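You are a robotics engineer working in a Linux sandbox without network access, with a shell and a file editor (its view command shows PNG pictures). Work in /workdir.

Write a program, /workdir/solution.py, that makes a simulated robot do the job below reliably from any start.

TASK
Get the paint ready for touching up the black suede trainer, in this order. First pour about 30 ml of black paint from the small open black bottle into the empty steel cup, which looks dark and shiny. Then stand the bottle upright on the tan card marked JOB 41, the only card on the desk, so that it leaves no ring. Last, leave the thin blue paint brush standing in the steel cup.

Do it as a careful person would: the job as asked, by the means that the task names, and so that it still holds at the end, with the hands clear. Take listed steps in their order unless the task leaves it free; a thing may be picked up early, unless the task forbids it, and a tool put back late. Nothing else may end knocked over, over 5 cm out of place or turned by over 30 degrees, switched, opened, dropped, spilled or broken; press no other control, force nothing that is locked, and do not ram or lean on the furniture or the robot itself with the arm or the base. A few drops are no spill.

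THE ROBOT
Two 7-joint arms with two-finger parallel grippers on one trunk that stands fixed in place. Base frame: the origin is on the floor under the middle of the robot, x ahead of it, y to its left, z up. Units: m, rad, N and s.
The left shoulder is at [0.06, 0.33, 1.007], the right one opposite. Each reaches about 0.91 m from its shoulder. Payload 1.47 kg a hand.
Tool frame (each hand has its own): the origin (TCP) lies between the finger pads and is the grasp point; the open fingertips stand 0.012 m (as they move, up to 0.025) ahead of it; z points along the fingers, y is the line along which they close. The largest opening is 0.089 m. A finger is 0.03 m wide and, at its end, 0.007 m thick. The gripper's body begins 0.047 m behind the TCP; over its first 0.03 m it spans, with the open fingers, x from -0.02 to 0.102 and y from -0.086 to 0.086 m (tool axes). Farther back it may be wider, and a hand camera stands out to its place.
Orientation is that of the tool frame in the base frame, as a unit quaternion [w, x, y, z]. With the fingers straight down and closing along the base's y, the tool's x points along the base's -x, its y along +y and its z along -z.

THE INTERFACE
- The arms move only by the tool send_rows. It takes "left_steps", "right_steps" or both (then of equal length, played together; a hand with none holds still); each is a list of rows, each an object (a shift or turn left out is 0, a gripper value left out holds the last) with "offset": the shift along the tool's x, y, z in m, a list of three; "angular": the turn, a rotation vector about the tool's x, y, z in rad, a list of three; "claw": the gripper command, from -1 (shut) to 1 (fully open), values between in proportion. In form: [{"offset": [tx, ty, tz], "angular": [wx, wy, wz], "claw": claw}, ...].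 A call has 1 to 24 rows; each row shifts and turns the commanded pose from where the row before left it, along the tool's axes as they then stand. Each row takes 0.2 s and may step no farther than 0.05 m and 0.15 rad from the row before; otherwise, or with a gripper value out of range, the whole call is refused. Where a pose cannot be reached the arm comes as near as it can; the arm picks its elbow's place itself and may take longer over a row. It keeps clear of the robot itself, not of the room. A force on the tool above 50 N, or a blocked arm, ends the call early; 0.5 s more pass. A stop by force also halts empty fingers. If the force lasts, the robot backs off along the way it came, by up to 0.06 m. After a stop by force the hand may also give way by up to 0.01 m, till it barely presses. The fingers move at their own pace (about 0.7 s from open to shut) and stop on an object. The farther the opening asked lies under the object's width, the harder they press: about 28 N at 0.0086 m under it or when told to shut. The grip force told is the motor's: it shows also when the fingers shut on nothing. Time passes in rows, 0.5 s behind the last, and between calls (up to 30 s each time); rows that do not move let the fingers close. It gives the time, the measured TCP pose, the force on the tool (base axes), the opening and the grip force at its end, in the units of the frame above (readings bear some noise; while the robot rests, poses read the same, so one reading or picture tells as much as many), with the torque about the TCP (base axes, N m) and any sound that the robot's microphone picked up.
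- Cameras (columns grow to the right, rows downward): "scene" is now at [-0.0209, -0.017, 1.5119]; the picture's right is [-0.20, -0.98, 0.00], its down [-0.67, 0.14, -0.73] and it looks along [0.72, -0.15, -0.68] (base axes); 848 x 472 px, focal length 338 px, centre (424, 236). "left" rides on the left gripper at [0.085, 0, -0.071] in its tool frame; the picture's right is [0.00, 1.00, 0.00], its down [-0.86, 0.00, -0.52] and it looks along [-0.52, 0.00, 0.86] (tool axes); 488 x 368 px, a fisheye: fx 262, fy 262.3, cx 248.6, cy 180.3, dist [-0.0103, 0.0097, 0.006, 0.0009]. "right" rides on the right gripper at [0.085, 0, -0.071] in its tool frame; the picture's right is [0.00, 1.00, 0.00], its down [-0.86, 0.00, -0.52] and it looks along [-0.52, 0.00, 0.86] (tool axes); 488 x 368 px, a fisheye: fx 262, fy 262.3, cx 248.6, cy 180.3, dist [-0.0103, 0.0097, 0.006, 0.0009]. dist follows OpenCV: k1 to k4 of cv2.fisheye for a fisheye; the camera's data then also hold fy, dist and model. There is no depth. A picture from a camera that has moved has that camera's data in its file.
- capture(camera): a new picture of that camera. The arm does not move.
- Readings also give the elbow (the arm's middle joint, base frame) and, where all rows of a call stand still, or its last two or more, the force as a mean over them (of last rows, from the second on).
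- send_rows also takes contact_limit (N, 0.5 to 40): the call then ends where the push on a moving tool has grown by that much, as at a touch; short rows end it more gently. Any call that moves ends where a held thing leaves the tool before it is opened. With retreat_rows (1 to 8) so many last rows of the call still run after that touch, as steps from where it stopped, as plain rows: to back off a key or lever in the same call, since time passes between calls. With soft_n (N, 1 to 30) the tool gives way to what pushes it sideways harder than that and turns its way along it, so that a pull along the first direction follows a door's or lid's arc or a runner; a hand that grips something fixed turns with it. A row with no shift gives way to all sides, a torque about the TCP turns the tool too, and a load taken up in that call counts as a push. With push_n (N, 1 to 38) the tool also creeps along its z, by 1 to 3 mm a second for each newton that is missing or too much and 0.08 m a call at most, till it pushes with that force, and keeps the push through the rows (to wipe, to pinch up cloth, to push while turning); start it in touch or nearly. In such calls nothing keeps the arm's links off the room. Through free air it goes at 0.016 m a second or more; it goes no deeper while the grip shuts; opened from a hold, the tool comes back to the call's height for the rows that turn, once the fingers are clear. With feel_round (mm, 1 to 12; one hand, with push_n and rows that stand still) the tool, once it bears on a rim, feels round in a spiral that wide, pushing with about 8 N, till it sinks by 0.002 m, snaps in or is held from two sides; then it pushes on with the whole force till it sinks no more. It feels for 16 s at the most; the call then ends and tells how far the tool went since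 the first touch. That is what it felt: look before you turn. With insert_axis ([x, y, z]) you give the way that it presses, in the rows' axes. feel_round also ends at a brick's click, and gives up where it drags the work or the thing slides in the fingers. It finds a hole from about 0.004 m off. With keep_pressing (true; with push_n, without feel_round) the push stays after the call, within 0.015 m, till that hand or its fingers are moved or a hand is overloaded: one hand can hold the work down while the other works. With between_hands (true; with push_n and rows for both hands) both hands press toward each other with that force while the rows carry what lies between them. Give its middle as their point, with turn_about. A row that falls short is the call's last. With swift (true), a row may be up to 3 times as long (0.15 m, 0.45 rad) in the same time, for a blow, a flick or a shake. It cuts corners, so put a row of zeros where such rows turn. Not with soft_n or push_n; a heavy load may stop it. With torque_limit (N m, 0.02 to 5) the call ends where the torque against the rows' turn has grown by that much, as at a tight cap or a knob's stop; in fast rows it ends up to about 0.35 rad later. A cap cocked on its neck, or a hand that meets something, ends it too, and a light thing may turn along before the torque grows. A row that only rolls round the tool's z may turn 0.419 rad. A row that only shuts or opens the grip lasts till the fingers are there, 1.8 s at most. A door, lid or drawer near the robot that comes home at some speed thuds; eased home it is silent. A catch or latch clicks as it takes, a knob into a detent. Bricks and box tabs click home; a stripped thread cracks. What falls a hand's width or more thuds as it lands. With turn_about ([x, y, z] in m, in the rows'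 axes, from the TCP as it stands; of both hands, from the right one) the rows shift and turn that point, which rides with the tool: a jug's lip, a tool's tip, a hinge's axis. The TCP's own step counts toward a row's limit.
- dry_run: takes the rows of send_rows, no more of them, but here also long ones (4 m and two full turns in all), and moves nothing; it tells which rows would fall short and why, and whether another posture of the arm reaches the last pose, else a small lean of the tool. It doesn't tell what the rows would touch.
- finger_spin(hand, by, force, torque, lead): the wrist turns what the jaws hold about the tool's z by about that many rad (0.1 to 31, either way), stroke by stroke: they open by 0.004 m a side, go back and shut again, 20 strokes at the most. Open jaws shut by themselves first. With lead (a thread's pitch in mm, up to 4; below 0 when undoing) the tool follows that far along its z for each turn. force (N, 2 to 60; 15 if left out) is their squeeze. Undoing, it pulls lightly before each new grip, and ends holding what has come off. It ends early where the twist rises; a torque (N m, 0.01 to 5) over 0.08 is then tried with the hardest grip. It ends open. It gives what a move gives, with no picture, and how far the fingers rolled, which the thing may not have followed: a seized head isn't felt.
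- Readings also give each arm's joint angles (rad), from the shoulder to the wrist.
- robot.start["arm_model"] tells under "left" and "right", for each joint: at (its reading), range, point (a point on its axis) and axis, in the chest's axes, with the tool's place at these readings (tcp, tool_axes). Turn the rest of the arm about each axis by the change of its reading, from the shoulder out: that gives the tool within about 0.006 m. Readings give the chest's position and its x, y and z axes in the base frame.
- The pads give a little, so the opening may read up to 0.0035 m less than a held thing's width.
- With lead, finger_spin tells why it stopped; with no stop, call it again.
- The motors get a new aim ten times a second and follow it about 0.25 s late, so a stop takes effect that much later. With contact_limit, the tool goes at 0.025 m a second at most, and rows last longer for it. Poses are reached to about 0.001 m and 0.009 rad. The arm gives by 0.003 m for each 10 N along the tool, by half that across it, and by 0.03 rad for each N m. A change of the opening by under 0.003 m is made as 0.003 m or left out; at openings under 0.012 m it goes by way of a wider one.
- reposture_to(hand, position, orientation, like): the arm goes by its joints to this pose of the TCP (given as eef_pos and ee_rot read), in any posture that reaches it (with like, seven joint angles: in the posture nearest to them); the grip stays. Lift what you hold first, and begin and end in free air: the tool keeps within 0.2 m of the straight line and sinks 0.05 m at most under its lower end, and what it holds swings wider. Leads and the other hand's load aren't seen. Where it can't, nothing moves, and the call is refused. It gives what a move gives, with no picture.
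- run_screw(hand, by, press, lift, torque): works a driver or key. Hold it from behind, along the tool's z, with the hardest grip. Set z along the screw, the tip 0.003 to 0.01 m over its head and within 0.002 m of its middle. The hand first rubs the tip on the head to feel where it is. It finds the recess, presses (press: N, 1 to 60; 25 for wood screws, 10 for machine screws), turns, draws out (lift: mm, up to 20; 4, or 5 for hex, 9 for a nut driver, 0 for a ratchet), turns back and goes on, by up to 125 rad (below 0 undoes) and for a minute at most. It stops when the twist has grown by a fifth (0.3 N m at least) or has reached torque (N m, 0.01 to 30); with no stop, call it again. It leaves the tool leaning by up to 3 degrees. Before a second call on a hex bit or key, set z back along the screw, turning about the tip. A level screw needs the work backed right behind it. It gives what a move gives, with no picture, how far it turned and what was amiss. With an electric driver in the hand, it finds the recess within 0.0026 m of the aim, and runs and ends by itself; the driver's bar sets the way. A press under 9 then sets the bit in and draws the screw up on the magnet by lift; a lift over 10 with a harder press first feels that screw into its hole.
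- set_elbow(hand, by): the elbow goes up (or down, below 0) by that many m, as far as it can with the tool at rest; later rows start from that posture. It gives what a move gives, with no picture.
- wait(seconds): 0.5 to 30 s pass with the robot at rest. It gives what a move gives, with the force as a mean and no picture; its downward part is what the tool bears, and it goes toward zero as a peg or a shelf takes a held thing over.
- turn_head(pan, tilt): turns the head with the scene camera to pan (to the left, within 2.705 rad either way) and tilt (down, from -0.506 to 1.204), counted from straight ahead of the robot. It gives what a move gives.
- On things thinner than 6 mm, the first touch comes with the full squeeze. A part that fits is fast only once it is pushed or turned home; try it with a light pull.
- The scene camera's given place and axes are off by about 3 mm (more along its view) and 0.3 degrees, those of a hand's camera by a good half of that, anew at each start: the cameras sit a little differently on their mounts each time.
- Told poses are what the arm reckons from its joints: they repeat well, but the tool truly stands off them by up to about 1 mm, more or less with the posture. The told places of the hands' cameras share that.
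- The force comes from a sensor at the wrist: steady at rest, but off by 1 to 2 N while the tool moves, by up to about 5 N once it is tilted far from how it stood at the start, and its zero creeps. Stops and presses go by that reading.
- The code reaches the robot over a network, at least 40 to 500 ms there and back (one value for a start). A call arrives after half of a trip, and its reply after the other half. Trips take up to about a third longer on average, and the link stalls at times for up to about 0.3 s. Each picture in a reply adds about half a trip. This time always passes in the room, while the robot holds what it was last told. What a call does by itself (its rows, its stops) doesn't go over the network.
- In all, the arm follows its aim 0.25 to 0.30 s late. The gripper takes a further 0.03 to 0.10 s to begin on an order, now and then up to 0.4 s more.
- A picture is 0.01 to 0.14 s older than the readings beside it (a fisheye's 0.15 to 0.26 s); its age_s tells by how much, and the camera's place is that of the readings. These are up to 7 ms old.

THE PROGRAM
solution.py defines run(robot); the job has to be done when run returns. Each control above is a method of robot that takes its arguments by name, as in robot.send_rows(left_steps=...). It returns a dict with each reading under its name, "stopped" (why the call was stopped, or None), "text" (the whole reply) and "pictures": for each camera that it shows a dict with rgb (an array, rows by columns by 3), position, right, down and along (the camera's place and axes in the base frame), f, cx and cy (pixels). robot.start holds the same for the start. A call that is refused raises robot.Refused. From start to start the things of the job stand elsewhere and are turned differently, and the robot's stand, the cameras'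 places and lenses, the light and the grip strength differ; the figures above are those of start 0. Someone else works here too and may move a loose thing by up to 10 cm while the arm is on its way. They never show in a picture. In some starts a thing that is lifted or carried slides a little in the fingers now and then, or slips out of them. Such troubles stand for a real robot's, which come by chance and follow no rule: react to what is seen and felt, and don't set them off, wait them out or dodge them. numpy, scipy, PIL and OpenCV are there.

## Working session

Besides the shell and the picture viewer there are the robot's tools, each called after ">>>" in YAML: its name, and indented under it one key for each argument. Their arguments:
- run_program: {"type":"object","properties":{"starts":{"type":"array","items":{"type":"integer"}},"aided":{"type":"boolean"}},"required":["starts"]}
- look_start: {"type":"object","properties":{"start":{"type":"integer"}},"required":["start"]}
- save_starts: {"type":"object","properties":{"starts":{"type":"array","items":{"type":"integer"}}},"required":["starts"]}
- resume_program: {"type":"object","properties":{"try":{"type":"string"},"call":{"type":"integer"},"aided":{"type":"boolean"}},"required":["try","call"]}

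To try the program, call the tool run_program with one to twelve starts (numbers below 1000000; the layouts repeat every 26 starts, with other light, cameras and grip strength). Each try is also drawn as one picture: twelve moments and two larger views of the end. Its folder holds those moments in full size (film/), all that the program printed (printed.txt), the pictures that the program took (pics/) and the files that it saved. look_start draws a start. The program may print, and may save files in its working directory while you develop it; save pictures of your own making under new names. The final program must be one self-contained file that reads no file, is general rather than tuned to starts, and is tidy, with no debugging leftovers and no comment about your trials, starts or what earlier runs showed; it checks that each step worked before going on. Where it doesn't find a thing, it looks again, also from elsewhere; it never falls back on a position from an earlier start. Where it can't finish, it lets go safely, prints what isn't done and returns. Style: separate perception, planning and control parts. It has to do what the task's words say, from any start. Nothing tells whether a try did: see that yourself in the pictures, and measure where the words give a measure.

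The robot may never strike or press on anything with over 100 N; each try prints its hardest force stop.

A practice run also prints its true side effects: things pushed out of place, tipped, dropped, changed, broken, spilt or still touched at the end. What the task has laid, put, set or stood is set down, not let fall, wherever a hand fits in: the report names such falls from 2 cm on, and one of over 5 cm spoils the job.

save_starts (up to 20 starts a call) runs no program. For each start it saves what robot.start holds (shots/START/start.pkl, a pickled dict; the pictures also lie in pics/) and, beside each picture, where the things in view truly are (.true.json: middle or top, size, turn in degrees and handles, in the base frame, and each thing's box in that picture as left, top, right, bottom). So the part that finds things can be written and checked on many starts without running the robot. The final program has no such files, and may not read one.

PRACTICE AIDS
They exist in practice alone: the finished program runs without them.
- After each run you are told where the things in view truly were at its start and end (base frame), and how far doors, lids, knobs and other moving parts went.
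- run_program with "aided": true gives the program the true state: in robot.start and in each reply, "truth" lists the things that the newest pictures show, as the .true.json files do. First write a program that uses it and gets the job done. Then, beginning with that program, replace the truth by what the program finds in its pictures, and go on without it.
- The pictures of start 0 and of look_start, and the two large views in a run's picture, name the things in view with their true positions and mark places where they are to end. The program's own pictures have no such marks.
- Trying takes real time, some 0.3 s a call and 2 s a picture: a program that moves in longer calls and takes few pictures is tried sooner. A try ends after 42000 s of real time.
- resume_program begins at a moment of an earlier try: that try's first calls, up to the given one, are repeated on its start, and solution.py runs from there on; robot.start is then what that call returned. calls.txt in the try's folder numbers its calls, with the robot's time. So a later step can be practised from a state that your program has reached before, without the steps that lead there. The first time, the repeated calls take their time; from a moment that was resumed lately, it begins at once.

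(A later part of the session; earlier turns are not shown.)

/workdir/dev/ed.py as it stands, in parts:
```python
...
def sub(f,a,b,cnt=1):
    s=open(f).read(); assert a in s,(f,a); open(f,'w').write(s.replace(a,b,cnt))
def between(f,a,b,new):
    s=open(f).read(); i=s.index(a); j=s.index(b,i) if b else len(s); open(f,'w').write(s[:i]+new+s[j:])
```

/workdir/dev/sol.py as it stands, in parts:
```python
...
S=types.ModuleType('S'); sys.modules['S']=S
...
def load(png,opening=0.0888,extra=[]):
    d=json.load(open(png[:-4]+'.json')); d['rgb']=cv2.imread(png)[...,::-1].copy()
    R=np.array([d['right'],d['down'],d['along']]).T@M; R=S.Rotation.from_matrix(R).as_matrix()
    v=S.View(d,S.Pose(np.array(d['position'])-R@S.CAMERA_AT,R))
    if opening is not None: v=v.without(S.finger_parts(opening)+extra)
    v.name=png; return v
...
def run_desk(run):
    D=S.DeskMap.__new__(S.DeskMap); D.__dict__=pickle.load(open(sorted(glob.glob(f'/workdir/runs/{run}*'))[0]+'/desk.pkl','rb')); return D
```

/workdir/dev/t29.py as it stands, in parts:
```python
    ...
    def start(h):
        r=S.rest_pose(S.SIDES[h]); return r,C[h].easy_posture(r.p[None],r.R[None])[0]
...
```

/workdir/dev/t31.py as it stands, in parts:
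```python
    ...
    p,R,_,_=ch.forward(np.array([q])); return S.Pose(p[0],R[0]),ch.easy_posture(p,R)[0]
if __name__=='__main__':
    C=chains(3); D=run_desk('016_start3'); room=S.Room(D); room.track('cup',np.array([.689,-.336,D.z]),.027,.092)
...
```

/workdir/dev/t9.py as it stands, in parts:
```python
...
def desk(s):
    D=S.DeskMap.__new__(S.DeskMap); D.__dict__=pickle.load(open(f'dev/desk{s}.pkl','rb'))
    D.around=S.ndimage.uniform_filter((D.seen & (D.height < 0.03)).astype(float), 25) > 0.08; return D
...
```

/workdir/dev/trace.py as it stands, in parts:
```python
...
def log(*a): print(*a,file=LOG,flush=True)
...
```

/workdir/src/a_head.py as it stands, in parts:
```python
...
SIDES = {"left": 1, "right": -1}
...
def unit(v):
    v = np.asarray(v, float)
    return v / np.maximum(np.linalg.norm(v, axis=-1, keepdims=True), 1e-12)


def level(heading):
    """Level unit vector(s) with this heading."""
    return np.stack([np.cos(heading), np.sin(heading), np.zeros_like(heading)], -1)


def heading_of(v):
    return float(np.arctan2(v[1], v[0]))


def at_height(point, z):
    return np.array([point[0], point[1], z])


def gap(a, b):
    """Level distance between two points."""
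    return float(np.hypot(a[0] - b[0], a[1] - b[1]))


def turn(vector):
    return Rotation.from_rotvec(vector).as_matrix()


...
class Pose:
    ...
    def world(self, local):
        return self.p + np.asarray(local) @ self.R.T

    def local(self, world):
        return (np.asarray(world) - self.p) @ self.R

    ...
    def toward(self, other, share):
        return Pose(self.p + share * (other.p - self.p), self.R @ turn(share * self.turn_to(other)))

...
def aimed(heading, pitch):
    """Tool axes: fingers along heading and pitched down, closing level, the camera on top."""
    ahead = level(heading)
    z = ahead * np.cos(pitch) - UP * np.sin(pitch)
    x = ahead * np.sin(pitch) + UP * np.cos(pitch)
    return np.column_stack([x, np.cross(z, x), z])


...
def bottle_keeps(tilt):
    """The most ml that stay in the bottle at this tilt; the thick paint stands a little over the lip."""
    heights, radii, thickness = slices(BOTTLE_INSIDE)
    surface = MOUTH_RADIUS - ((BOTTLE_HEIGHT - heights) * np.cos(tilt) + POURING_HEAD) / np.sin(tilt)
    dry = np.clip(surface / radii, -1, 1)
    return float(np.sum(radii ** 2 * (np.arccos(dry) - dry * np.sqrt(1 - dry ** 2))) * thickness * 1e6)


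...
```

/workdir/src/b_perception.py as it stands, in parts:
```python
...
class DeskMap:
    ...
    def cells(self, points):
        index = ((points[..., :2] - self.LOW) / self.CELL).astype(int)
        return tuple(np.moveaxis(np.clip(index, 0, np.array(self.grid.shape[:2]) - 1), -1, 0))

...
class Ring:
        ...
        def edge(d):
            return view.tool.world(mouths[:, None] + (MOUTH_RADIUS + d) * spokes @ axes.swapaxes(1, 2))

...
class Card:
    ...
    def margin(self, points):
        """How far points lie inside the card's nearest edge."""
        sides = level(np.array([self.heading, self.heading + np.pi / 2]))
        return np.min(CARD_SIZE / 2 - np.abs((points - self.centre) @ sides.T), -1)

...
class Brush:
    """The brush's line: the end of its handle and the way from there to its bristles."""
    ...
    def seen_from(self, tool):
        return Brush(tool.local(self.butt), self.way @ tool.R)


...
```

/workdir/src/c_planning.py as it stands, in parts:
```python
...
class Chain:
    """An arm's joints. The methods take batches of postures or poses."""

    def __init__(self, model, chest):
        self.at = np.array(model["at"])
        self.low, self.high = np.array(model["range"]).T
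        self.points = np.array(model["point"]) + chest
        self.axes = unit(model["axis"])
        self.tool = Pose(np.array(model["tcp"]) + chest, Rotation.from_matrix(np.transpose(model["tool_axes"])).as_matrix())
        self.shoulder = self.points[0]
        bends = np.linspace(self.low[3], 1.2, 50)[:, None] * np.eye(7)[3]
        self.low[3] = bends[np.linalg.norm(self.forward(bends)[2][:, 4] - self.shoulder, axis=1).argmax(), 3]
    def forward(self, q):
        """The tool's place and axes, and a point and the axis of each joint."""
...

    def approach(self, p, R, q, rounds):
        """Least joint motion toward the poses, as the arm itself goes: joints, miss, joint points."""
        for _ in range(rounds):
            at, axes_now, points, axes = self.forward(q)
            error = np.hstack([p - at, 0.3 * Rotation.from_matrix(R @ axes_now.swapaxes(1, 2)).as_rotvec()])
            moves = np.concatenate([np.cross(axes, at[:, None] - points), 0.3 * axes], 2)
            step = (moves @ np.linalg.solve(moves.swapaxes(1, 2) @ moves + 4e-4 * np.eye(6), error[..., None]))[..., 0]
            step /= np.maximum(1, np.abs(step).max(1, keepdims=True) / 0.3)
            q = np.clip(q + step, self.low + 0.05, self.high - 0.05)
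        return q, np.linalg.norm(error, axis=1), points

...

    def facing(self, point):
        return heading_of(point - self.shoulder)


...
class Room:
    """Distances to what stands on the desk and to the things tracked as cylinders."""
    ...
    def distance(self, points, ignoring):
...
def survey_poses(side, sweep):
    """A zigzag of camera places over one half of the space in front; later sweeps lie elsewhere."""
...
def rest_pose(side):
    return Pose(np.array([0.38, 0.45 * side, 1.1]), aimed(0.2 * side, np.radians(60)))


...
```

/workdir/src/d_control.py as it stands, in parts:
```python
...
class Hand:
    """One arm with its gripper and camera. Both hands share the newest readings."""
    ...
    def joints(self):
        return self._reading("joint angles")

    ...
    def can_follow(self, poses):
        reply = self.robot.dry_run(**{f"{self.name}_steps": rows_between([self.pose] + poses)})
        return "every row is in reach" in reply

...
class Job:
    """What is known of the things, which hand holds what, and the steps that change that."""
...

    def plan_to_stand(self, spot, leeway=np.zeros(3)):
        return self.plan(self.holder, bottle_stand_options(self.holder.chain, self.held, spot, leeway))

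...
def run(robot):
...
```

```bash
cd /workdir && cat > dev/ikdata.py <<'E'
import sys,re,glob,pickle
sys.path.insert(0,'/workdir/dev')
from sol import *
st=pickle.load(open('/workdir/shots/0/start.pkl','rb'))
CH={h[0]:S.Chain(st['arm_model'][h],np.array(st['chest position'])) for h in ('left','right')}
def pairs(runs):
    out={'l':[],'r':[]}
    for r in runs:
      for d in sorted(glob.glob(f'/workdir/runs/{r}*')):
        last={}
        for l in open(d+'/log.txt'):
            m=re.match(r'([\d.]+) ([lr]) (\w+) p\[(.*?)\].* q\[(.*?)\](.*)',l)
            if not m: continue
            h=m[2]; q=np.array(m[5].split(),float); p=np.array(m[4].split(),float)
            if h in last and m[3]=='send_rows' and np.abs(q-last[h]).max()>0.1: out[h].append((last[h],q,d.split('/')[-1],float(m[1])))
            last[h]=q
    return out
def swivel(ch,q):
    "angle of the elbow about the shoulder-wrist line, 0 = up, + = to the robot's left"
    _,_,pts,_=ch.forward(q); s,e,w=pts[:,0],pts[:,3],pts[:,4]
    n=S.unit(w-s); up=S.unit(S.UP-n*n[:,2:]); left=np.cross(up,n)
    return np.arctan2(((e-s)*left).sum(1),((e-s)*up).sum(1))
E
cat > dev/t40.py <<'E'
from ikdata import *
from scipy.spatial.transform import Rotation
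P=pairs(['016','019','020'])
def follow(ch,q0,q1,W=np.ones(7),lam=4e-4,rw=0.3,N=25,bias=None):
    p0,R0,_,_=ch.forward(q0); p1,R1,_,_=ch.forward(q1); tw=Rotation.from_matrix(R0.swapaxes(1,2)@R1).as_rotvec(); q=q0.copy()
    for s in np.arange(1,N+1)/N:
        p=p0+s*(p1-p0); R=R0@S.turn(s*tw)
        for _ in range(2):
            at,ax,pts,axes=ch.forward(q)
            e=np.hstack([p-at,rw*Rotation.from_matrix(R@ax.swapaxes(1,2)).as_rotvec()])
            J=np.concatenate([np.cross(axes,at[:,None]-pts),rw*axes],2)
            Jw=J/W[:,None]
            q=np.clip(q+(Jw@np.linalg.solve(J.swapaxes(1,2)@Jw+lam*np.eye(6),e[...,None]))[...,0],ch.low,ch.high)
    return q
if __name__=='__main__':
  for h in 'lr':
    ch=CH[h]; q0=np.array([a[0] for a in P[h]]); q1=np.array([a[1] for a in P[h]])
    q=follow(ch,q0,q1); real=swivel(ch,q1)-swivel(ch,q0); pred=swivel(ch,q)-swivel(ch,q0); err=real-pred
    print(h,len(q0),'real',np.percentile(abs(real),[50,90,99]),'err',np.percentile(abs(err),[50,75,90,99]),'mean',err.mean(),'corr',np.corrcoef(real,pred)[0,1])
    sw=swivel(ch,q0)
    for lo in np.arange(-1.6,1.6,0.4):
        k=(sw>=lo)&(sw<lo+0.4)
        if k.sum(): print('  sw',round(lo,1),k.sum(),'err mean',err[k].mean().round(3),'sd',err[k].std().round(3))
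E
cd dev && timeout 300 python3 t40.py
```

```text
l 622 real [0.1763 0.6966 0.9611] err [0.0042 0.0094 0.0291 0.7257] mean 0.007023378101925344 corr 0.9593473081391933
  sw -1.6 2 err mean 0.002 sd 0.001
  sw -1.2 19 err mean 0.008 sd 0.011
  sw -0.8 39 err mean 0.018 sd 0.185
  sw -0.4 220 err mean 0.011 sd 0.103
  sw -0.0 192 err mean 0.003 sd 0.039
  sw 0.4 128 err mean 0.008 sd 0.151
  sw 0.8 16 err mean -0.008 sd 0.034
  sw 1.2 6 err mean -0.044 sd 0.087
r 1211 real [0.1538 0.5564 0.9728] err [0.006  0.0123 0.0278 0.1089] mean -0.003812180994461508 corr 0.9205181579058986
  sw -1.2 54 err mean -0.001 sd 0.016
  sw -0.8 112 err mean 0.002 sd 0.015
  sw -0.4 222 err mean 0.002 sd 0.015
  sw -0.0 344 err mean 0.001 sd 0.057
  sw 0.4 311 err mean -0.019 sd 0.25
  sw 0.8 134 err mean -0.0 sd 0.016
  sw 1.2 27 err mean 0.001 sd 0.015
```

```bash
cd /workdir/dev && cat > t41.py <<'E'
from t40 import *
np.set_printoptions(precision=2)
for h in 'lr':
    ch=CH[h]; q0=np.array([a[0] for a in P[h]]); q1=np.array([a[1] for a in P[h]])
    q=follow(ch,q0,q1); err=np.abs(q-q1).max(1)
    print(h,(err>0.3).sum(),len(err))
    for i in np.flatnonzero(err>0.3)[:14]: print(P[h][i][2][4:],P[h][i][3],q0[i],'->',q1[i],'pred',q[i])
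E
timeout 300 python3 t41.py | cut -c1-200
```

```text
l 15 622
start11 466.1 [-0.96 -0.32  1.44  2.6  -0.18 -0.02  0.71] -> [-0.31  0.64  0.91  1.72 -0.56  1.07 -0.07] pred [-2.17 -0.53  2.49  1.73  0.38  1.01 -0.67]
start11 592.8 [ 0.04 -0.95 -0.32  2.55 -0.3   0.99  0.09] -> [-0.39 -0.05  0.78  2.47 -1.26  0.19  1.55] pred [-0.74 -0.1   1.12  2.49 -1.15  0.14  1.47]
start11 652.5 [ 1.55  0.9  -0.89  1.41 -1.33  0.27  2.13] -> [ 1.66 -0.75 -0.34  2.72 -1.71  1.12  1.9 ] pred [ 3.05  1.08 -2.53  2.87 -0.95  0.18  1.55]
start6 420.8 [-0.51 -0.46  0.47  2.66 -0.68  0.32  1.2 ] -> [-1.48  0.21  1.45  2.59 -1.89  0.58  2.26] pred [-1.84 -0.18  1.78  2.55 -1.89  0.24  2.45]
start6 431.1 [-1.08  0.64  1.04  2.55 -2.21  0.94  2.4 ] -> [-0.53 -0.46  0.49  2.66 -0.67  0.32  1.2 ] pred [-2.11  0.65  2.27  2.57 -1.43  0.97  1.65]
start3 110.2 [ 1.3  -0.52 -1.44  2.68 -0.04 -0.03 -0.78] -> [ 1.5   0.35 -0.81  2.16  1.67  0.16 -1.47] pred [ 3.05 -0.23 -2.52  2.39  0.51 -0.21 -0.58]
start6 308.9 [-0.92 -0.34  1.34  2.66 -0.13 -0.04  0.68] -> [-0.33  0.48  0.76  1.85 -0.4   0.97 -0.25] pred [-0.57  0.66  1.09  1.83 -0.67  1.08 -0.08]
start57 120.6 [-1.42 -0.41  2.05  2.26 -0.67  0.04  1.25] -> [-1.92 -1.16  2.72  0.8   0.03  0.53  0.54] pred [-2.02 -1.13  2.94  0.8  -0.28  0.54  0.67]
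start57 381.1 [-2.09 -0.74  2.39  1.44  0.45  1.27 -0.6 ] -> [-1.    0.2   1.5   2.45  0.83  0.08 -1.22] pred [-1.99 -0.04  2.47  2.39  1.25  0.26 -1.51]
start59 403.4 [-1.02 -0.32  1.49  2.58 -0.21 -0.02  0.73] -> [-0.33  0.64  0.93  1.74 -0.57  1.06 -0.06] pred [-2.18 -0.51  2.52  1.76  0.36  0.99 -0.66]
start64 128.2 [ 2.17 -0.3  -1.73  2.58  0.17 -0.21 -0.57] -> [ 3.06 -1.13 -1.64  1.92  1.2  -1.15 -1.71] pred [ 3.05 -0.72 -1.96  1.98  1.39 -0.78 -1.53]
start66 114.7 [ 2.08 -0.78 -1.75  2.42 -0.15  0.05 -0.96] -> [ 2.92 -1.42 -1.66  1.78 -1.93  0.68  0.66] pred [ 3.05 -0.54 -2.36  2.13  0.27 -0.25 -0.69]
start71 415.0 [-0.93 -0.32  1.42  2.59 -0.19  0.01  0.71] -> [-0.3   0.6   0.88  1.74 -0.52  1.05 -0.1 ] pred [-2.14 -0.52  2.46  1.75  0.38  1.01 -0.68]
start76 113.8 [ 1.37 -0.5  -1.52  2.61  0.01 -0.02 -0.79] -> [ 3.06 -0.6  -2.01  2.11  1.45 -0.93 -1.2 ] pred [ 1.92  0.44 -1.23  2.44  0.45 -0.08  0.24]
r 3 1211
start6 230.2 [-1.68 -0.06  1.67  2.6  -0.6   0.1   0.84] -> [-1.19  0.27  1.23  2.34 -0.46  0.67  0.63] pred [-2.03 -0.19  2.07  2.35  0.23  0.62  0.13]
start62 368.4 [-1.61 -0.4   1.9   2.08  0.26  0.63  0.64] -> [-1.09  0.01  0.97  2.44 -0.09  0.02  0.07] pred [-1.6   0.01  1.48  2.44 -0.11  0.02  0.08]
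start68 251.2 [-2.57 -0.68  2.52  1.75 -0.52  0.61  2.09] -> [-2.52 -0.36  2.38  2.13 -2.36  0.06  2.74] pred [-2.03 -1.09  1.64  2.31 -1.05 -0.72  1.9 ]
```

```bash
cd /workdir && mkdir -p dev/src_020 && cp src/*.py dev/src_020/ && cat dev/ed.py && ls runs/*/desk.pkl | tr '\n' ' ' && python3 - <<'E'
import json,glob,pickle
s=pickle.load(open('/workdir/shots/0/start.pkl','rb')); print([k for k in s])
for n in range(26):
    T={}
    for f in glob.glob(f'/workdir/shots/{n}/pics/*.true.json'):
        d=json.load(open(f)); d=d if isinstance(d,list) else d.get('things',d)
        for t in d: T[t['name']]=t
    print(n,[(k[:5],T[k].get('centre',T[k].get('middle'))[:2]) for k in ('black paint bottle','steel cup','job board','paint brush') if k in T], T.get('job board',{}).get('turn'))
print(T['job board'])
E
```

```text
A,B,C,D=['/workdir/src/'+f for f in('a_head.py','b_perception.py','c_planning.py','d_control.py')]
def sub(f,a,b,cnt=1):
    s=open(f).read(); assert a in s,(f,a); open(f,'w').write(s.replace(a,b,cnt))
def between(f,a,b,new):
    s=open(f).read(); i=s.index(a); j=s.index(b,i) if b else len(s); open(f,'w').write(s[:i]+new+s[j:])
runs/009_start0/desk.pkl runs/010_start0/desk.pkl runs/010_start2/desk.pkl runs/011_start0/desk.pkl runs/011_start11/desk.pkl runs/011_start2/desk.pkl runs/011_start23/desk.pkl runs/016_start11/desk.pkl runs/016_start2/desk.pkl runs/016_start3/desk.pkl runs/016_start6/desk.pkl runs/019_start13/desk.pkl runs/019_start3/desk.pkl runs/019_start6/desk.pkl runs/019_start8/desk.pkl runs/020_start57/desk.pkl runs/020_start59/desk.pkl runs/020_start61/desk.pkl runs/020_start62/desk.pkl runs/020_start64/desk.pkl runs/020_start66/desk.pkl runs/020_start68/desk.pkl runs/020_start70/desk.pkl runs/020_start71/desk.pkl runs/020_start73/desk.pkl runs/020_start76/desk.pkl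 runs/020_start77/desk.pkl ['stopped', 'text', 'time_s', 'left_eef_pos', 'left_ee_rot', 'left_wrist_force', 'left_ft_torque', 'left_gripper_width', 'left_grasp_force', 'left_joint angles', 'left_elbow', 'right_eef_pos', 'right_ee_rot', 'right_wrist_force', 'right_ft_torque', 'right_gripper_width', 'right_grasp_force', 'right_joint angles', 'right_elbow', 'chest position', 'chest axes', 'head pan, tilt', 'pictures', 'arm_model']
0 [('black', [0.544, 0.384]), ('steel', [0.73, -0.335]), ('job b', [0.826, -0.113]), ('paint', [0.558, 0.117])] None
1 [('black', [0.8, 0.37]), ('steel', [0.388, -0.273]), ('job b', [0.689, -0.104]), ('paint', [0.689, 0.183])] None
2 [('black', [0.8, 0.441]), ('steel', [0.506, -0.225]), ('job b', [0.773, -0.237]), ('paint', [0.689, 0.254])] None
3 [('black', [0.532, 0.322]), ('steel', [0.686, -0.335]), ('job b', [0.781, -0.172]), ('paint', [0.558, 0.067])] None
4 [('black', [0.6, 0.344]), ('steel', [0.557, -0.474]), ('job b', [0.889, -0.256]), ('paint', [0.558, 0.067])] None
5 [('black', [0.521, 0.324]), ('steel', [0.582, -0.33]), ('job b', [0.772, -0.182]), ('paint', [0.558, 0.067])] None
6 [('black', [0.504, 0.378]), ('steel', [0.551, -0.327]), ('job b', [0.874, -0.053]), ('paint', [0.558, 0.167])] None
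7 [('black', [0.53, 0.377]), ('steel', [0.509, -0.343]), ('job b', [0.848, -0.091]), ('paint', [0.558, 0.117])] None
8 [('black', [0.504, 0.278]), ('steel', [0.667, -0.444]), ('job b', [0.772, -0.243]), ('paint', [0.558, 0.067])] None
9 [('black', [0.547, 0.395]), ('steel', [0.729, -0.302]), ('job b', [0.774, -0.16]), ('paint', [0.558, 0.117])] None
10 [('black', [0.504, 0.328]), ('steel', [0.725, -0.4]), ('job b', [0.802, -0.101]), ('paint', [0.558, 0.117])] None
11 [('black', [0.542, 0.368]), ('steel', [0.613, -0.294]), ('job b', [0.831, -0.115]), ('paint', [0.558, 0.117])] None
12 [('black', [0.561, 0.397]), ('steel', [0.625, -0.433]), ('job b', [0.822, -0.192]), ('paint', [0.558, 0.117])] None
13 [('black', [0.871, 0.441]), ('steel', [0.455, -0.21]), ('job b', [0.851, -0.249]), ('paint', [0.76, 0.253])] None
14 [('black', [0.594, 0.396]), ('steel', [0.541, -0.33]), ('job b', [0.891, -0.199]), ('paint', [0.558, 0.117])] None
15 [('black', [0.618, 0.344]), ('steel', [0.665, -0.359]), ('job b', [0.878, -0.137]), ('paint', [0.558, 0.067])] None
16 [('black', [0.504, 0.328]), ('steel', [0.679, -0.411]), ('job b', [0.88, -0.184]), ('paint', [0.558, 0.117])] None
17 [('black', [0.863, 0.315]), ('steel', [0.568, -0.254]), ('job b', [0.784, -0.399]), ('paint', [0.689, 0.112])] None
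18 [('black', [0.504, 0.278]), ('steel', [0.642, -0.381]), ('job b', [0.805, -0.154]), ('paint', [0.558, 0.067])] None
19 [('black', [0.521, 0.373]), ('steel', [0.555, -0.348]), ('job b', [0.772, -0.139]), ('paint', [0.558, 0.117])] None
20 [('black', [0.513, 0.316]), ('steel', [0.527, -0.364]), ('job b', [0.883, -0.111]), ('paint', [0.558, 0.067])] None
21 [('black', [0.504, 0.278]), ('steel', [0.64, -0.389]), ('job b', [0.835, -0.192]), ('paint', [0.558, 0.067])] None
22 [('black', [0.532, 0.423]), ('steel', [0.706, -0.277]), ('job b', [0.799, -0.052]), ('paint', [0.558, 0.167])] None
23 [('black', [0.878, 0.38]), ('steel', [0.274, -0.153]), ('job b', [0.711, -0.202]), ('paint', [0.689, 0.183])] None
24 [('black', [0.552, 0.344]), ('steel', [0.504, -0.484]), ('job b', [0.839, -0.181]), ('paint', [0.558, 0.067])] None
25 [('black', [0.557, 0.34]), ('steel', [0.691, -0.417]), ('job b', [0.894, -0.162]), ('paint', [0.558, 0.067])] None
{'name': 'job board', 'centre': [0.894, -0.162, 0.701], 'size': [0.075, 0.11, 0.002], 'yaw': 39.0, 'tilt': 0, 'foot_top_z': [0.7, 0.702]}
```

View /workdir/runs/020_start61/film.png

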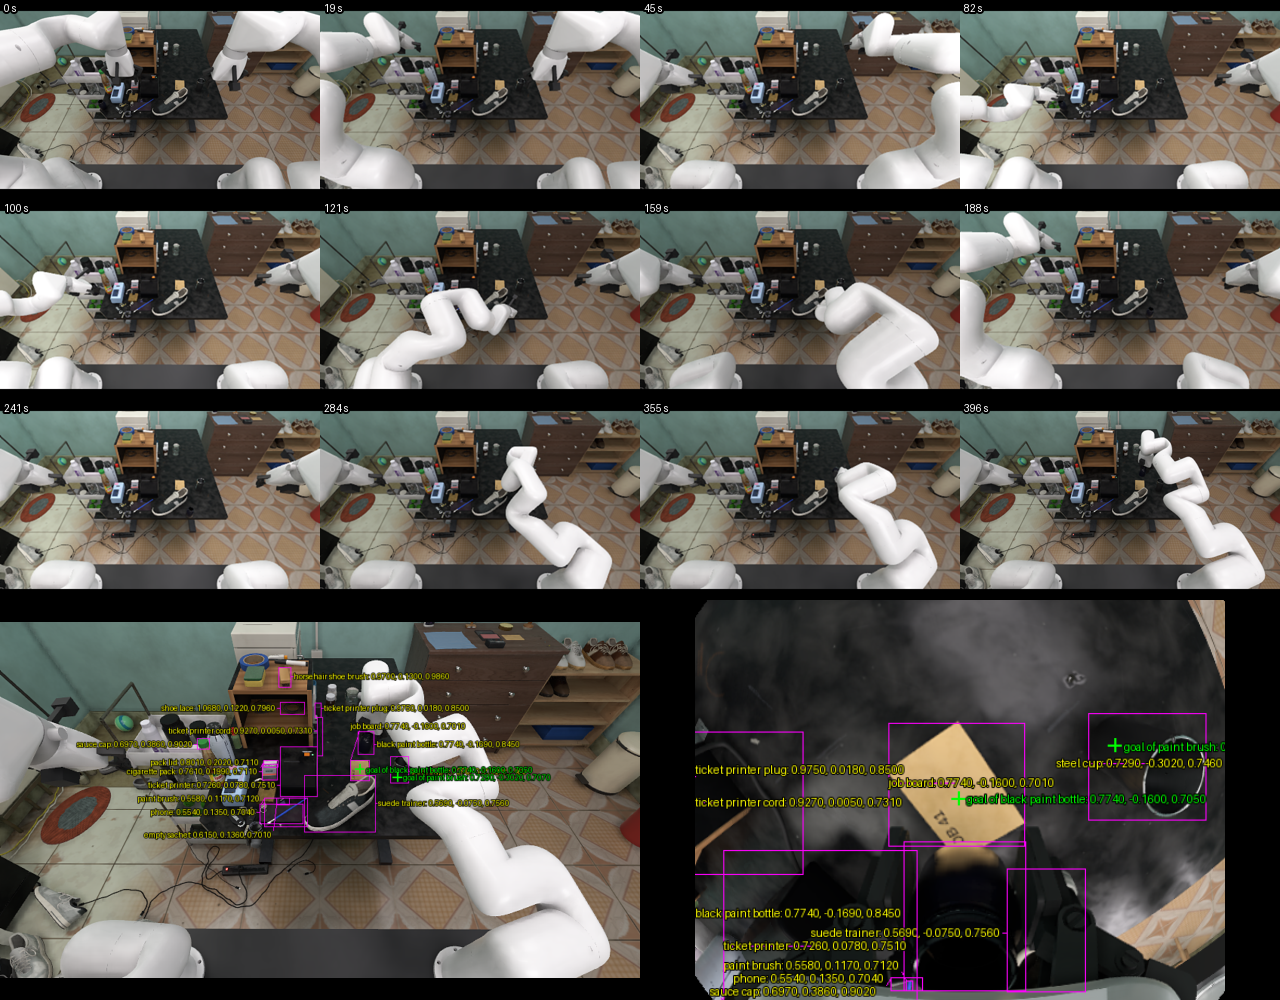

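```bash
cd /workdir/dev && cat > fake.py <<'E'
"""Kinematic stand-in for the robot, with perception replaced by truth."""
import sys,glob,json,pickle,time,io,contextlib
sys.path.insert(0,'/workdir/dev')
from sol import *
from scipy.spatial.transform import Rotation
Pose,UP=S.Pose,S.UP
MAPS={1:('011_start23',0),23:('011_start23',0),17:('011_start23',-14),4:('020_start57',0),15:('020_start57',0),20:('020_start57',0),22:('019_start6',0),
      0:('011_start0',0),2:('016_start2',0),11:('016_start11',0),3:('019_start3',0),6:('019_start6',0),8:('019_start8',0),13:('019_start13',0)}
for n in (57,59,61,62,64,66,68,70,71,73,76,77): MAPS[n%26]=(f'020_start{n}',0)
def truth(n):
    T={}
    for f in glob.glob(f'/workdir/shots/{n}/pics/*.true.json'):
        d=json.load(open(f)); d=d if isinstance(d,list) else d.get('things',d)
        for t in d: T[t['name']]=t
    return T
def swivel(ch,q):
    _,_,pts,_=ch.forward(q); s,e,w=pts[:,0],pts[:,3],pts[:,4]
    n=S.unit(w-s); up=S.unit(UP-n*n[:,2:]); left=np.cross(up,n)
    return np.arctan2(((e-s)*left).sum(1),((e-s)*up).sum(1))*np.sign(ch.shoulder[1])
def jac(ch,q,rw=0.3):
    at,ax,pts,axes=ch.forward(q[None]); return at[0],ax[0],np.concatenate([np.cross(axes[0],at[0]-pts[0]),rw*axes[0]],1).T,pts[0]
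def dls(ch,q,T,n=3):
    for _ in range(n):
        at,ax,J,_=jac(ch,q); e=np.hstack([T.p-at,0.3*Rotation.from_matrix(T.R@ax.T).as_rotvec()])
        if np.linalg.norm(e)<1e-4: break
        d=J.T@np.linalg.solve(J@J.T+1.5e-4*np.eye(6),e); q=np.clip(q+d/max(1,abs(d).max()/0.25),ch.low,ch.high)
    return q
class Refused(Exception): pass
class FakeView:
    def __init__(s,tool): s.tool=tool
    def without(s,parts): return s
class Robot:
    Refused=Refused
    def __init__(s,n,seed=0,move=0.0,slip=0.0):
        s.rng=np.random.default_rng(1000*seed+n); s.slip=slip; s.n=n
        s.start=pickle.load(open(f'/workdir/shots/{n}/start.pkl','rb')); s.start.pop('pictures')
        s.ch={h:S.Chain(s.start['arm_model'][h],np.array(s.start['chest position'])) for h in S.SIDES}
        s.q={h:np.array(s.start[h+'_joint angles']) for h in S.SIDES}; s.w={h:0.0888 for h in S.SIDES}
        T=truth(n); s.desk=run_desk(MAPS[n][0]); sh=MAPS[n][1]
        for k in ('height','top','around','seen'): setattr(s.desk,k,np.roll(getattr(s.desk,k),sh,1))
        s.desk.grid=s.desk.grid.astype(float); z=s.z=s.desk.z
        g=lambda k:S.at_height(T[k]['centre'],z)
        s.bottle,s.cup=g('black paint bottle'),g('steel cup'); s.card=S.Card(g('job board')+0.002*UP,np.radians(T['job board']['yaw']+90))
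        way=S.level(np.radians(T['paint brush']['yaw'])); s.brush=S.Brush(g('paint brush')+0.0115*UP-0.0925*way,way)
        if move:
            room=S.Room(s.desk); edge=S.ndimage.distance_transform_edt(s.desk.top)*0.005
            for _ in range(100):
                which=s.rng.integers(2); d=move*S.level(s.rng.uniform(0,6.3))*s.rng.uniform(0.5,1)
                p=(s.cup,s.card.centre)[which]+d; o=(s.card.centre,s.cup)[which]
                if room.distance(S.at_height(p,z)[None],())[0]>(0.05,0.07)[which] and edge[s.desk.cells(p)]>0.05 and S.gap(p,o)>0.11:
                    if which: s.card.centre=p
                    else: s.cup=p
                    break
        s.held=s.holder=s.pinch=None; s.t=0; s.left=s.rng.uniform(52,68); s.ml=0; s.Q={h:[] for h in S.SIDES}; s.calls=0; s.log=[]; s.wetdesk=0; s.elbows=0; s.maxtilt=0; s.short=0
    def pose(s,h): at,ax,_,_=jac(s.ch[h],s.q[h]); return Pose(at,ax)
    def reply(s,stopped=None):
        r={'stopped':stopped,'time_s':s.t}; s.calls+=1
        for h in S.SIDES:
            P=s.pose(h); r.update({h+'_eef_pos':P.p,h+'_ee_rot':np.roll(Rotation.from_matrix(P.R).as_quat(),1),h+'_joint angles':s.q[h],h+'_gripper_width':s.w[h],h+'_elbow':jac(s.ch[h],s.q[h])[3][3]})
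        return r
    def paint(s):
        if s.held:
            T=s.pose(s.holder); tilt=np.arccos(np.clip((T.R@s.held.R)[2,2],-1,1))
            if tilt>0.5:
                out=max(0,s.left-S.bottle_keeps(tilt))*0.5; s.left-=out; s.ml+=out
                if S.gap(T.world(s.held.world(0.074*UP)),s.cup)>0.05: s.maxtilt=max(s.maxtilt,tilt)
    def send_rows(s,left_steps=None,right_steps=None,contact_limit=None):
        h,rows=('left',left_steps) if left_steps else ('right',right_steps); T=s.pose(h); s.t+=0.7
        assert 1<=len(rows)<=24
        for r in rows:
            assert np.linalg.norm(r.get('offset',0))<=0.05 and np.linalg.norm(r.get('angular',0))<=0.15
            s.t+=0.2
            if 'claw' in r: s.claw(h,(r['claw']+1)/2*0.0888); continue
            T2=Pose(T.world(r['offset']),T.R@S.turn(r['angular']))
            for k in (0.5,1): s.q[h]=dls(s.ch[h],s.q[h],T.toward(T2,k))
            T=T2; s.Q[h].append(s.q[h]); s.paint(); P=s.pose(h)
            if h==s.holder and s.held and s.rng.random()<s.slip*0.2/50 and P.p[2]>s.z+0.07:
                a=s.rng.uniform(0.03,0.2); R=S.turn([0,-a,0]); s.held=Pose(R@s.held.p+P.R.T@[0,0,-0.002],R@s.held.R)
            if contact_limit and r['offset']@P.R[2]<0:
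                low=P.world(S.PINCH_AT+[0,0,0.0035])[2]-0.008
                if h==s.holder: low=P.world(s.held.p)[2]-0.024*np.hypot(*(P.R@s.held.R)[:2,2]) if s.held else P.world(s.pinch.at(0.185))[2]-0.003
                if low<s.z: return s.reply('touch')
        if np.linalg.norm(s.pose(h).p-T.p)>0.004: s.short+=1
        return s.reply()
    def claw(s,h,w):
        P=s.pose(h)
        if w<0.001 and s.holder is None and np.linalg.norm(P.p-s.bottle-0.04*UP)<0.025: s.holder=h; s.held=Pose(P.local(s.bottle),P.R.T); w=0.047
        elif w<0.001 and s.holder is None and np.linalg.norm(P.world(S.PINCH_AT)-s.brush.at(0.065))<0.015: s.holder=h; s.pinch=s.brush.seen_from(P); w=0.006
        elif h==s.holder and w>s.w[h]:
            if s.held:
                s.bottle=S.at_height(P.world(s.held.p),s.z); s.wetdesk+=s.ml>0 and s.card.margin(s.bottle)<0.024
            else: s.brush=S.Brush(P.world(s.pinch.butt),P.R@s.pinch.way)
            s.holder=s.held=s.pinch=None
        s.w[h]=w
    def dry_run(s,left_steps=None,right_steps=None):
        h,rows=('left',left_steps) if left_steps else ('right',right_steps); T=s.pose(h); q=s.q[h]
        assert len(rows)<=24
        for r in rows:
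            T2=Pose(T.world(r['offset']),T.R@S.turn(r['angular'])); n=int(max(np.linalg.norm(r['offset'])/0.04,np.linalg.norm(r['angular'])/0.12))+1
            for k in np.arange(1,n+1)/n: q=dls(s.ch[h],q,T.toward(T2,k),5)
            T=T2
            if np.linalg.norm(jac(s.ch[h],q)[0]-T.p)>0.003: return {'text':'short'}
        return {'every row is in reach':1}
    def reposture_to(s,hand,position,orientation,like):
        T=Pose(np.array(position),Rotation.from_quat(np.roll(orientation,-1)).as_matrix()); s.q[hand]=dls(s.ch[hand],np.array(like),T,30); s.t+=4; return s.reply()
    def set_elbow(s,hand,by):
        ch=s.ch[hand]; q=s.q[hand]; T=s.pose(hand); z0=jac(ch,q)[3][3,2]; s.t+=2; s.elbows+=1
        for _ in range(150):
            _,_,J,pts=jac(ch,q); n=np.linalg.svd(J)[2][-1]; rest=z0+by-pts[3,2]
            if rest*np.sign(by)<0.001: break
            if (jac(ch,q+1e-3*n)[3][3,2]-pts[3,2])*by<0: n=-n
            q2=dls(ch,np.clip(q+0.03*n,ch.low,ch.high),T)
            if (jac(ch,q2)[3][3,2]-pts[3,2])*np.sign(by)<1e-5 or np.linalg.norm(jac(ch,q2)[0]-T.p)>0.001: break
            q=q2; s.Q[hand].append(q)
        s.q[hand]=q; return s.reply()
    def wait(s,seconds):
        s.t+=seconds
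        for _ in range(2): s.paint()
        return s.reply()
RB=[None]; RANKS=[]
S.Hand.look=lambda h:FakeView(h.pose)
S.DeskMap_=S.DeskMap
class _D(S.DeskMap):
    def __init__(s,views): s.__dict__=RB[0].desk.__dict__
S.DeskMap=_D
S.search_ring=lambda views,ring,desk,*a:[((RB[0].cup if ring is S.CUP_RIM else RB[0].bottle),0.9)]
S.find_ring=lambda view,ring,*a:(RB[0].cup if ring is S.CUP_RIM else RB[0].bottle).copy()
S.refit_bottle=lambda view,held,*a:RB[0].held or held
S.paint_in_cup=lambda *a:RB[0].ml
S.find_card=lambda *a:RB[0].card
S.card_has_moved=lambda *a:False
S.find_brush=S.refit_brush=lambda *a:RB[0].brush
S.pinched_brush=lambda *a:RB[0].pinch
S.brush_stands_in=lambda *a:True
_plan=S.Job.plan
def plan(self,hand,options,*a,**k):
    who=[f.function for f in __import__('inspect').stack()[1:3]]; who=who[1] if who[0] in('plan_to_stand','sight') else who[0]
    try: o=_plan(self,hand,options,*a,**k)
    except S.NoWay: RANKS.append((who,-9)); raise
    RANKS.append((who,o.score))
    if VERB: print('  plan',hand.name,who,round(o.score,2),np.round(hand.joints,2),'sw',swivel(hand.chain,hand.joints[None]).round(2),o.poses[-1].p.round(3),'head',round(np.degrees(S.heading_of(o.poses[-1].R[:,2]))),'pitch',round(np.degrees(-np.arcsin(o.poses[-1].R[2,2]))),file=sys.stderr)
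    return o
S.Job.plan=plan; VERB=False
def go(n,**k):
    r=RB[0]=Robot(n,**k); RANKS.clear(); t=time.time(); out=io.StringIO()
    with contextlib.redirect_stdout(out): S.run(r)
    lines=out.getvalue().strip().split('\n'); txt=f"{n:2d} {lines[-1][:9]:9s} ml{r.ml:3.0f} t{r.t:4.0f} cpu{time.time()-t:3.0f} el{r.elbows:2d}"
    for h in S.SIDES:
        Q=np.array(r.Q[h]); ch=r.ch[h]; sw=swivel(ch,Q)
        txt+=f" {h[0]}: q2 {Q[:,1].min():5.2f} q6 {Q[:,5].min():5.2f} lim {np.minimum(Q-ch.low,ch.high-Q).min():.2f} sw {sw.min():5.2f}..{sw.max():.2f}"
    worst=min(RANKS,key=lambda x:x[1]); txt+=f" worst {worst[0][:10]} {worst[1]:.1f}"
    if r.wetdesk: txt+=' WETDESK'
    if r.short: txt+=f' short{r.short}'
    if r.maxtilt>0.7: txt+=' TILT'
    tr=[l[9:40] for l in lines if l.startswith('Trouble')]
    print(txt,*([len(tr),tr[0]] if tr else []),flush=True); return r
if __name__=='__main__':
    import argparse; a=argparse.ArgumentParser(); a.add_argument('n',nargs='*',type=int); a.add_argument('-s',type=int,default=0); a.add_argument('-m',type=float,default=0); a.add_argument('-l',type=float,default=0); a.add_argument('-v',action='store_true'); a.add_argument('-e',default=''); a=a.parse_args()
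    VERB=a.v; exec(a.e,S.__dict__)
    for n in a.n or range(26): go(n,seed=a.s,move=a.m,slip=a.l)
E
export OMP_NUM_THREADS=1 OPENBLAS_NUM_THREADS=1; (timeout 500 python3 fake.py 12 14 24 > /tmp/a.txt 2>&1 & timeout 500 python3 fake.py 21 25 0 > /tmp/b.txt 2>&1; wait); cut -c1-220 /tmp/a.txt /tmp/b.txt | tail -20
```

```text
12 Done.     ml 33 t 301 cpu 11 el 0 l: q2 -1.24 q6 -0.18 lim 0.00 sw -1.03..0.85 r: q2 -1.33 q6 -1.01 lim 0.19 sw -1.14..0.86 worst park_bottl -9.0 short1 1 there is no free spot for the b
14 Done.     ml 31 t 414 cpu 14 el 0 l: q2 -1.24 q6 -0.87 lim 0.00 sw -1.18..0.94 r: q2 -1.49 q6 -0.83 lim 0.26 sw -1.31..0.61 worst park_bottl -9.0 WETDESK short1 3 there is no free spot for the b
24 Done.     ml 32 t 298 cpu  8 el 0 l: q2 -1.24 q6 -0.43 lim 0.00 sw -1.13..0.67 r: q2 -1.50 q6 -0.65 lim 0.33 sw -1.45..0.61 worst pick_brush 2.1 short1
21 Done.     ml 31 t 292 cpu  7 el 0 l: q2 -1.37 q6 -0.64 lim 0.33 sw -1.18..0.53 r: q2 -1.33 q6 -0.99 lim 0.19 sw -1.13..0.61 worst pick_brush 2.3
25 Done.     ml 33 t 299 cpu  7 el 0 l: q2 -1.24 q6 -0.43 lim 0.39 sw -0.16..0.74 r: q2 -1.10 q6  0.00 lim 0.19 sw -0.56..0.69 worst pick_brush 2.2
 0 Done.     ml 31 t 409 cpu 12 el 0 l: q2 -1.24 q6 -0.44 lim 0.00 sw -1.04..0.66 r: q2 -1.48 q6 -0.88 lim 0.19 sw -1.23..1.08 worst stand_on_c -9.0 WETDESK short1 2 the right hand has no clear way
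```

```bash
cd /workdir/dev && cat > e1.py <<'E'
from ed import *
between(C,'    def approach(self','    def facing(self','''    def approach(self, p, R, q, rounds, easy=False):
        """Least joint motion toward the poses, as the arm itself goes: joints, miss, joint points.

        If easy, the elbow swings out to the side, and neither the shoulder nor the wrist bends backward."""
        low = np.where(easy & self.ONE_WAY, 0.0, self.low)
        for _ in range(rounds):
            at, axes_now, points, axes = self.forward(q)
            error = np.hstack([p - at, 0.3 * Rotation.from_matrix(R @ axes_now.swapaxes(1, 2)).as_rotvec()])
            moves = np.concatenate([np.cross(axes, at[:, None] - points), 0.3 * axes], 2)
            if easy:
                upper, line = points[:, 3] - self.shoulder, unit(points[:, 4] - self.shoulder)
                out = np.sign(self.shoulder[1]) * unit(np.cross(UP, line))
                normal = np.cos(self.SWING) * out - np.sin(self.SWING) * unit(UP - line * line[:, 2:])
                error = np.column_stack([error, -np.sum(upper * normal, 1)])
                moves = np.dstack([moves, np.sum(axes * np.cross(upper, normal)[:, None], 2) * (np.arange(7) < 3)])
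            square = moves.swapaxes(1, 2) @ moves + 4e-4 * np.eye(error.shape[1])
            step = (moves @ np.linalg.solve(square, error[..., None]))[..., 0]
            step /= np.maximum(1, np.abs(step).max(1, keepdims=True) / 0.3)
            q = np.clip(q + step, low + 0.05, self.high - 0.05)
        return q, np.linalg.norm(error[:, :6], axis=1), points

    def easy_posture(self, p, R):
        """Joints that are far from their ends and from where the shoulder or the wrist flips."""
        side = np.sign(self.shoulder[1])
        q = np.tile([0.0, 0.9, -side * self.axes[0, 2], 1.8, 0.0, 1.0, 0.0], (len(p), 1))
        q[:, 0] = (np.arctan2(*(p - self.shoulder).T[1::-1]) + side) * self.axes[0, 2]
        return self.approach(p, R, q, 50, easy=True)[0]

    def elbow_rise(self, pose):
        """How high the elbow is in the easy posture for this pose."""
        return self.forward(self.easy_posture(pose.p[None], pose.R[None]))[2][0, 3, 2]

''')
sub(C,'''    """An arm's joints. The methods take batches of postures or poses."""
''','''    """An arm's joints. The methods take batches of postures or poses."""
    SWING, ONE_WAY = np.radians(55), np.isin(np.arange(7), (1, 5))
''')
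E
python3 e1.py; cat > t42.py <<'E'
from fake import *
r=Robot(0); np.set_printoptions(precision=2)
for h,side in S.SIDES.items():
    ch=r.ch[h]; print(h,ch.axes[0])
    for P in [S.rest_pose(side)]+S.survey_poses(side,0)[::4]+[Pose(np.array([x,y*side,0.74]),S.aimed(hd*side,np.radians(pt))) for x,y,hd,pt in [(0.49,0.23,0,42),(0.49,0.23,-0.8,42),(0.49,0.23,0.8,42),(0.49,-0.23,-0.9,42),(0.88,0.15,-0.2,42),(0.55,0.35,0,130),(0.55,0.35,-1,130),(0.56,0.1,0.9,90),(0.56,0.1,-0.9,90)]]:
        q=ch.easy_posture(P.p[None],P.R[None]); print(P.p,q[0],swivel(ch,q),ch.approach(P.p[None],P.R[None],q,1)[1]*1000)
E
timeout 100 python3 t42.py
```

```text
left [ 0.  0. -1.]
[0.38 0.45 1.1 ] [-2.7   1.09  2.62  2.51 -0.65  1.16  0.38] [0.96] [0.]
[0.33 0.28 1.07] [-2.2   1.32  2.85  2.71 -0.7   1.35  0.83] [0.96] [0.]
[0.53 0.28 1.07] [-1.74  0.9   2.2   2.32 -1.17  1.06  0.91] [0.96] [0.]
[0.74 0.28 1.07] [-0.99  0.84  1.53  1.64 -1.32  0.95  0.78] [0.96] [0.]
[0.49 0.23 0.74] [-1.16  1.02  1.18  2.66 -2.65  1.04  2.01] [0.96] [0.]
[0.49 0.23 0.74] [-1.3   1.15  1.01  2.33 -2.69  0.1   1.15] [0.96] [0.]
[0.49 0.23 0.74] [-0.64  1.04  1.22  2.4  -1.94  1.64  2.57] [0.96] [0.]
[ 0.49 -0.23  0.74] [ 0.08  1.28  0.99  1.62 -2.33  0.52  1.46] [0.96] [0.]
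[0.88 0.15 0.74] [-0.18  1.57  0.93  0.78 -1.69  0.38  0.78] [0.96] [0.]
[0.55 0.35 0.74] [-0.6   1.28  1.02  1.2  -0.79  1.84  0.41] [0.96] [0.]
[0.55 0.35 0.74] [-0.57  1.18  1.09  1.58 -1.26  1.81 -0.18] [0.96] [0.]
[0.56 0.1  0.74] [-0.51  1.11  1.15  1.82 -1.17  1.09  2.01] [0.96] [0.]
[0.56 0.1  0.74] [-0.51  1.11  1.15  1.82 -1.17  1.09  0.21] [0.96] [0.]
right [0. 0. 1.]
[ 0.38 -0.45  1.1 ] [-2.7   1.09  2.62  2.51 -0.65  1.16  0.38] [0.96] [0.]
[ 0.33 -0.2   1.07] [-1.63  1.2   2.75  2.61 -0.91  1.54  1.29] [0.96] [0.]
[ 0.53 -0.2   1.07] [-1.45  0.88  2.16  2.25 -1.25  1.18  1.12] [0.96] [0.]
[ 0.74 -0.2   1.07] [-0.79  0.84  1.5   1.58 -1.38  1.03  0.91] [0.96] [0.]
[ 0.49 -0.23  0.74] [-1.16  1.02  1.18  2.66 -2.65  1.04  2.01] [0.96] [0.]
[ 0.49 -0.23  0.74] [-1.3   1.15  1.01  2.33 -2.69  0.1   1.15] [0.96] [0.]
[ 0.49 -0.23  0.74] [-0.65  1.04  1.22  2.41 -1.94  1.64  2.57] [0.96] [0.]
[0.49 0.23 0.74] [ 0.08  1.28  0.99  1.62 -2.33  0.52  1.46] [0.96] [0.]
[ 0.88 -0.15  0.74] [-0.18  1.57  0.93  0.78 -1.69  0.38  0.78] [0.96] [0.]
[ 0.55 -0.35  0.74] [-0.6   1.28  1.02  1.2  -0.79  1.84  0.41] [0.96] [0.]
[ 0.55 -0.35  0.74] [-0.57  1.18  1.09  1.58 -1.26  1.81 -0.18] [0.96] [0.]
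[ 0.56 -0.1   0.74] [-0.51  1.11  1.15  1.82 -1.17  1.09  2.01] [0.96] [0.]
[ 0.56 -0.1   0.74] [-0.51  1.11  1.15  1.82 -1.17  1.09  0.21] [0.96] [0.]
```

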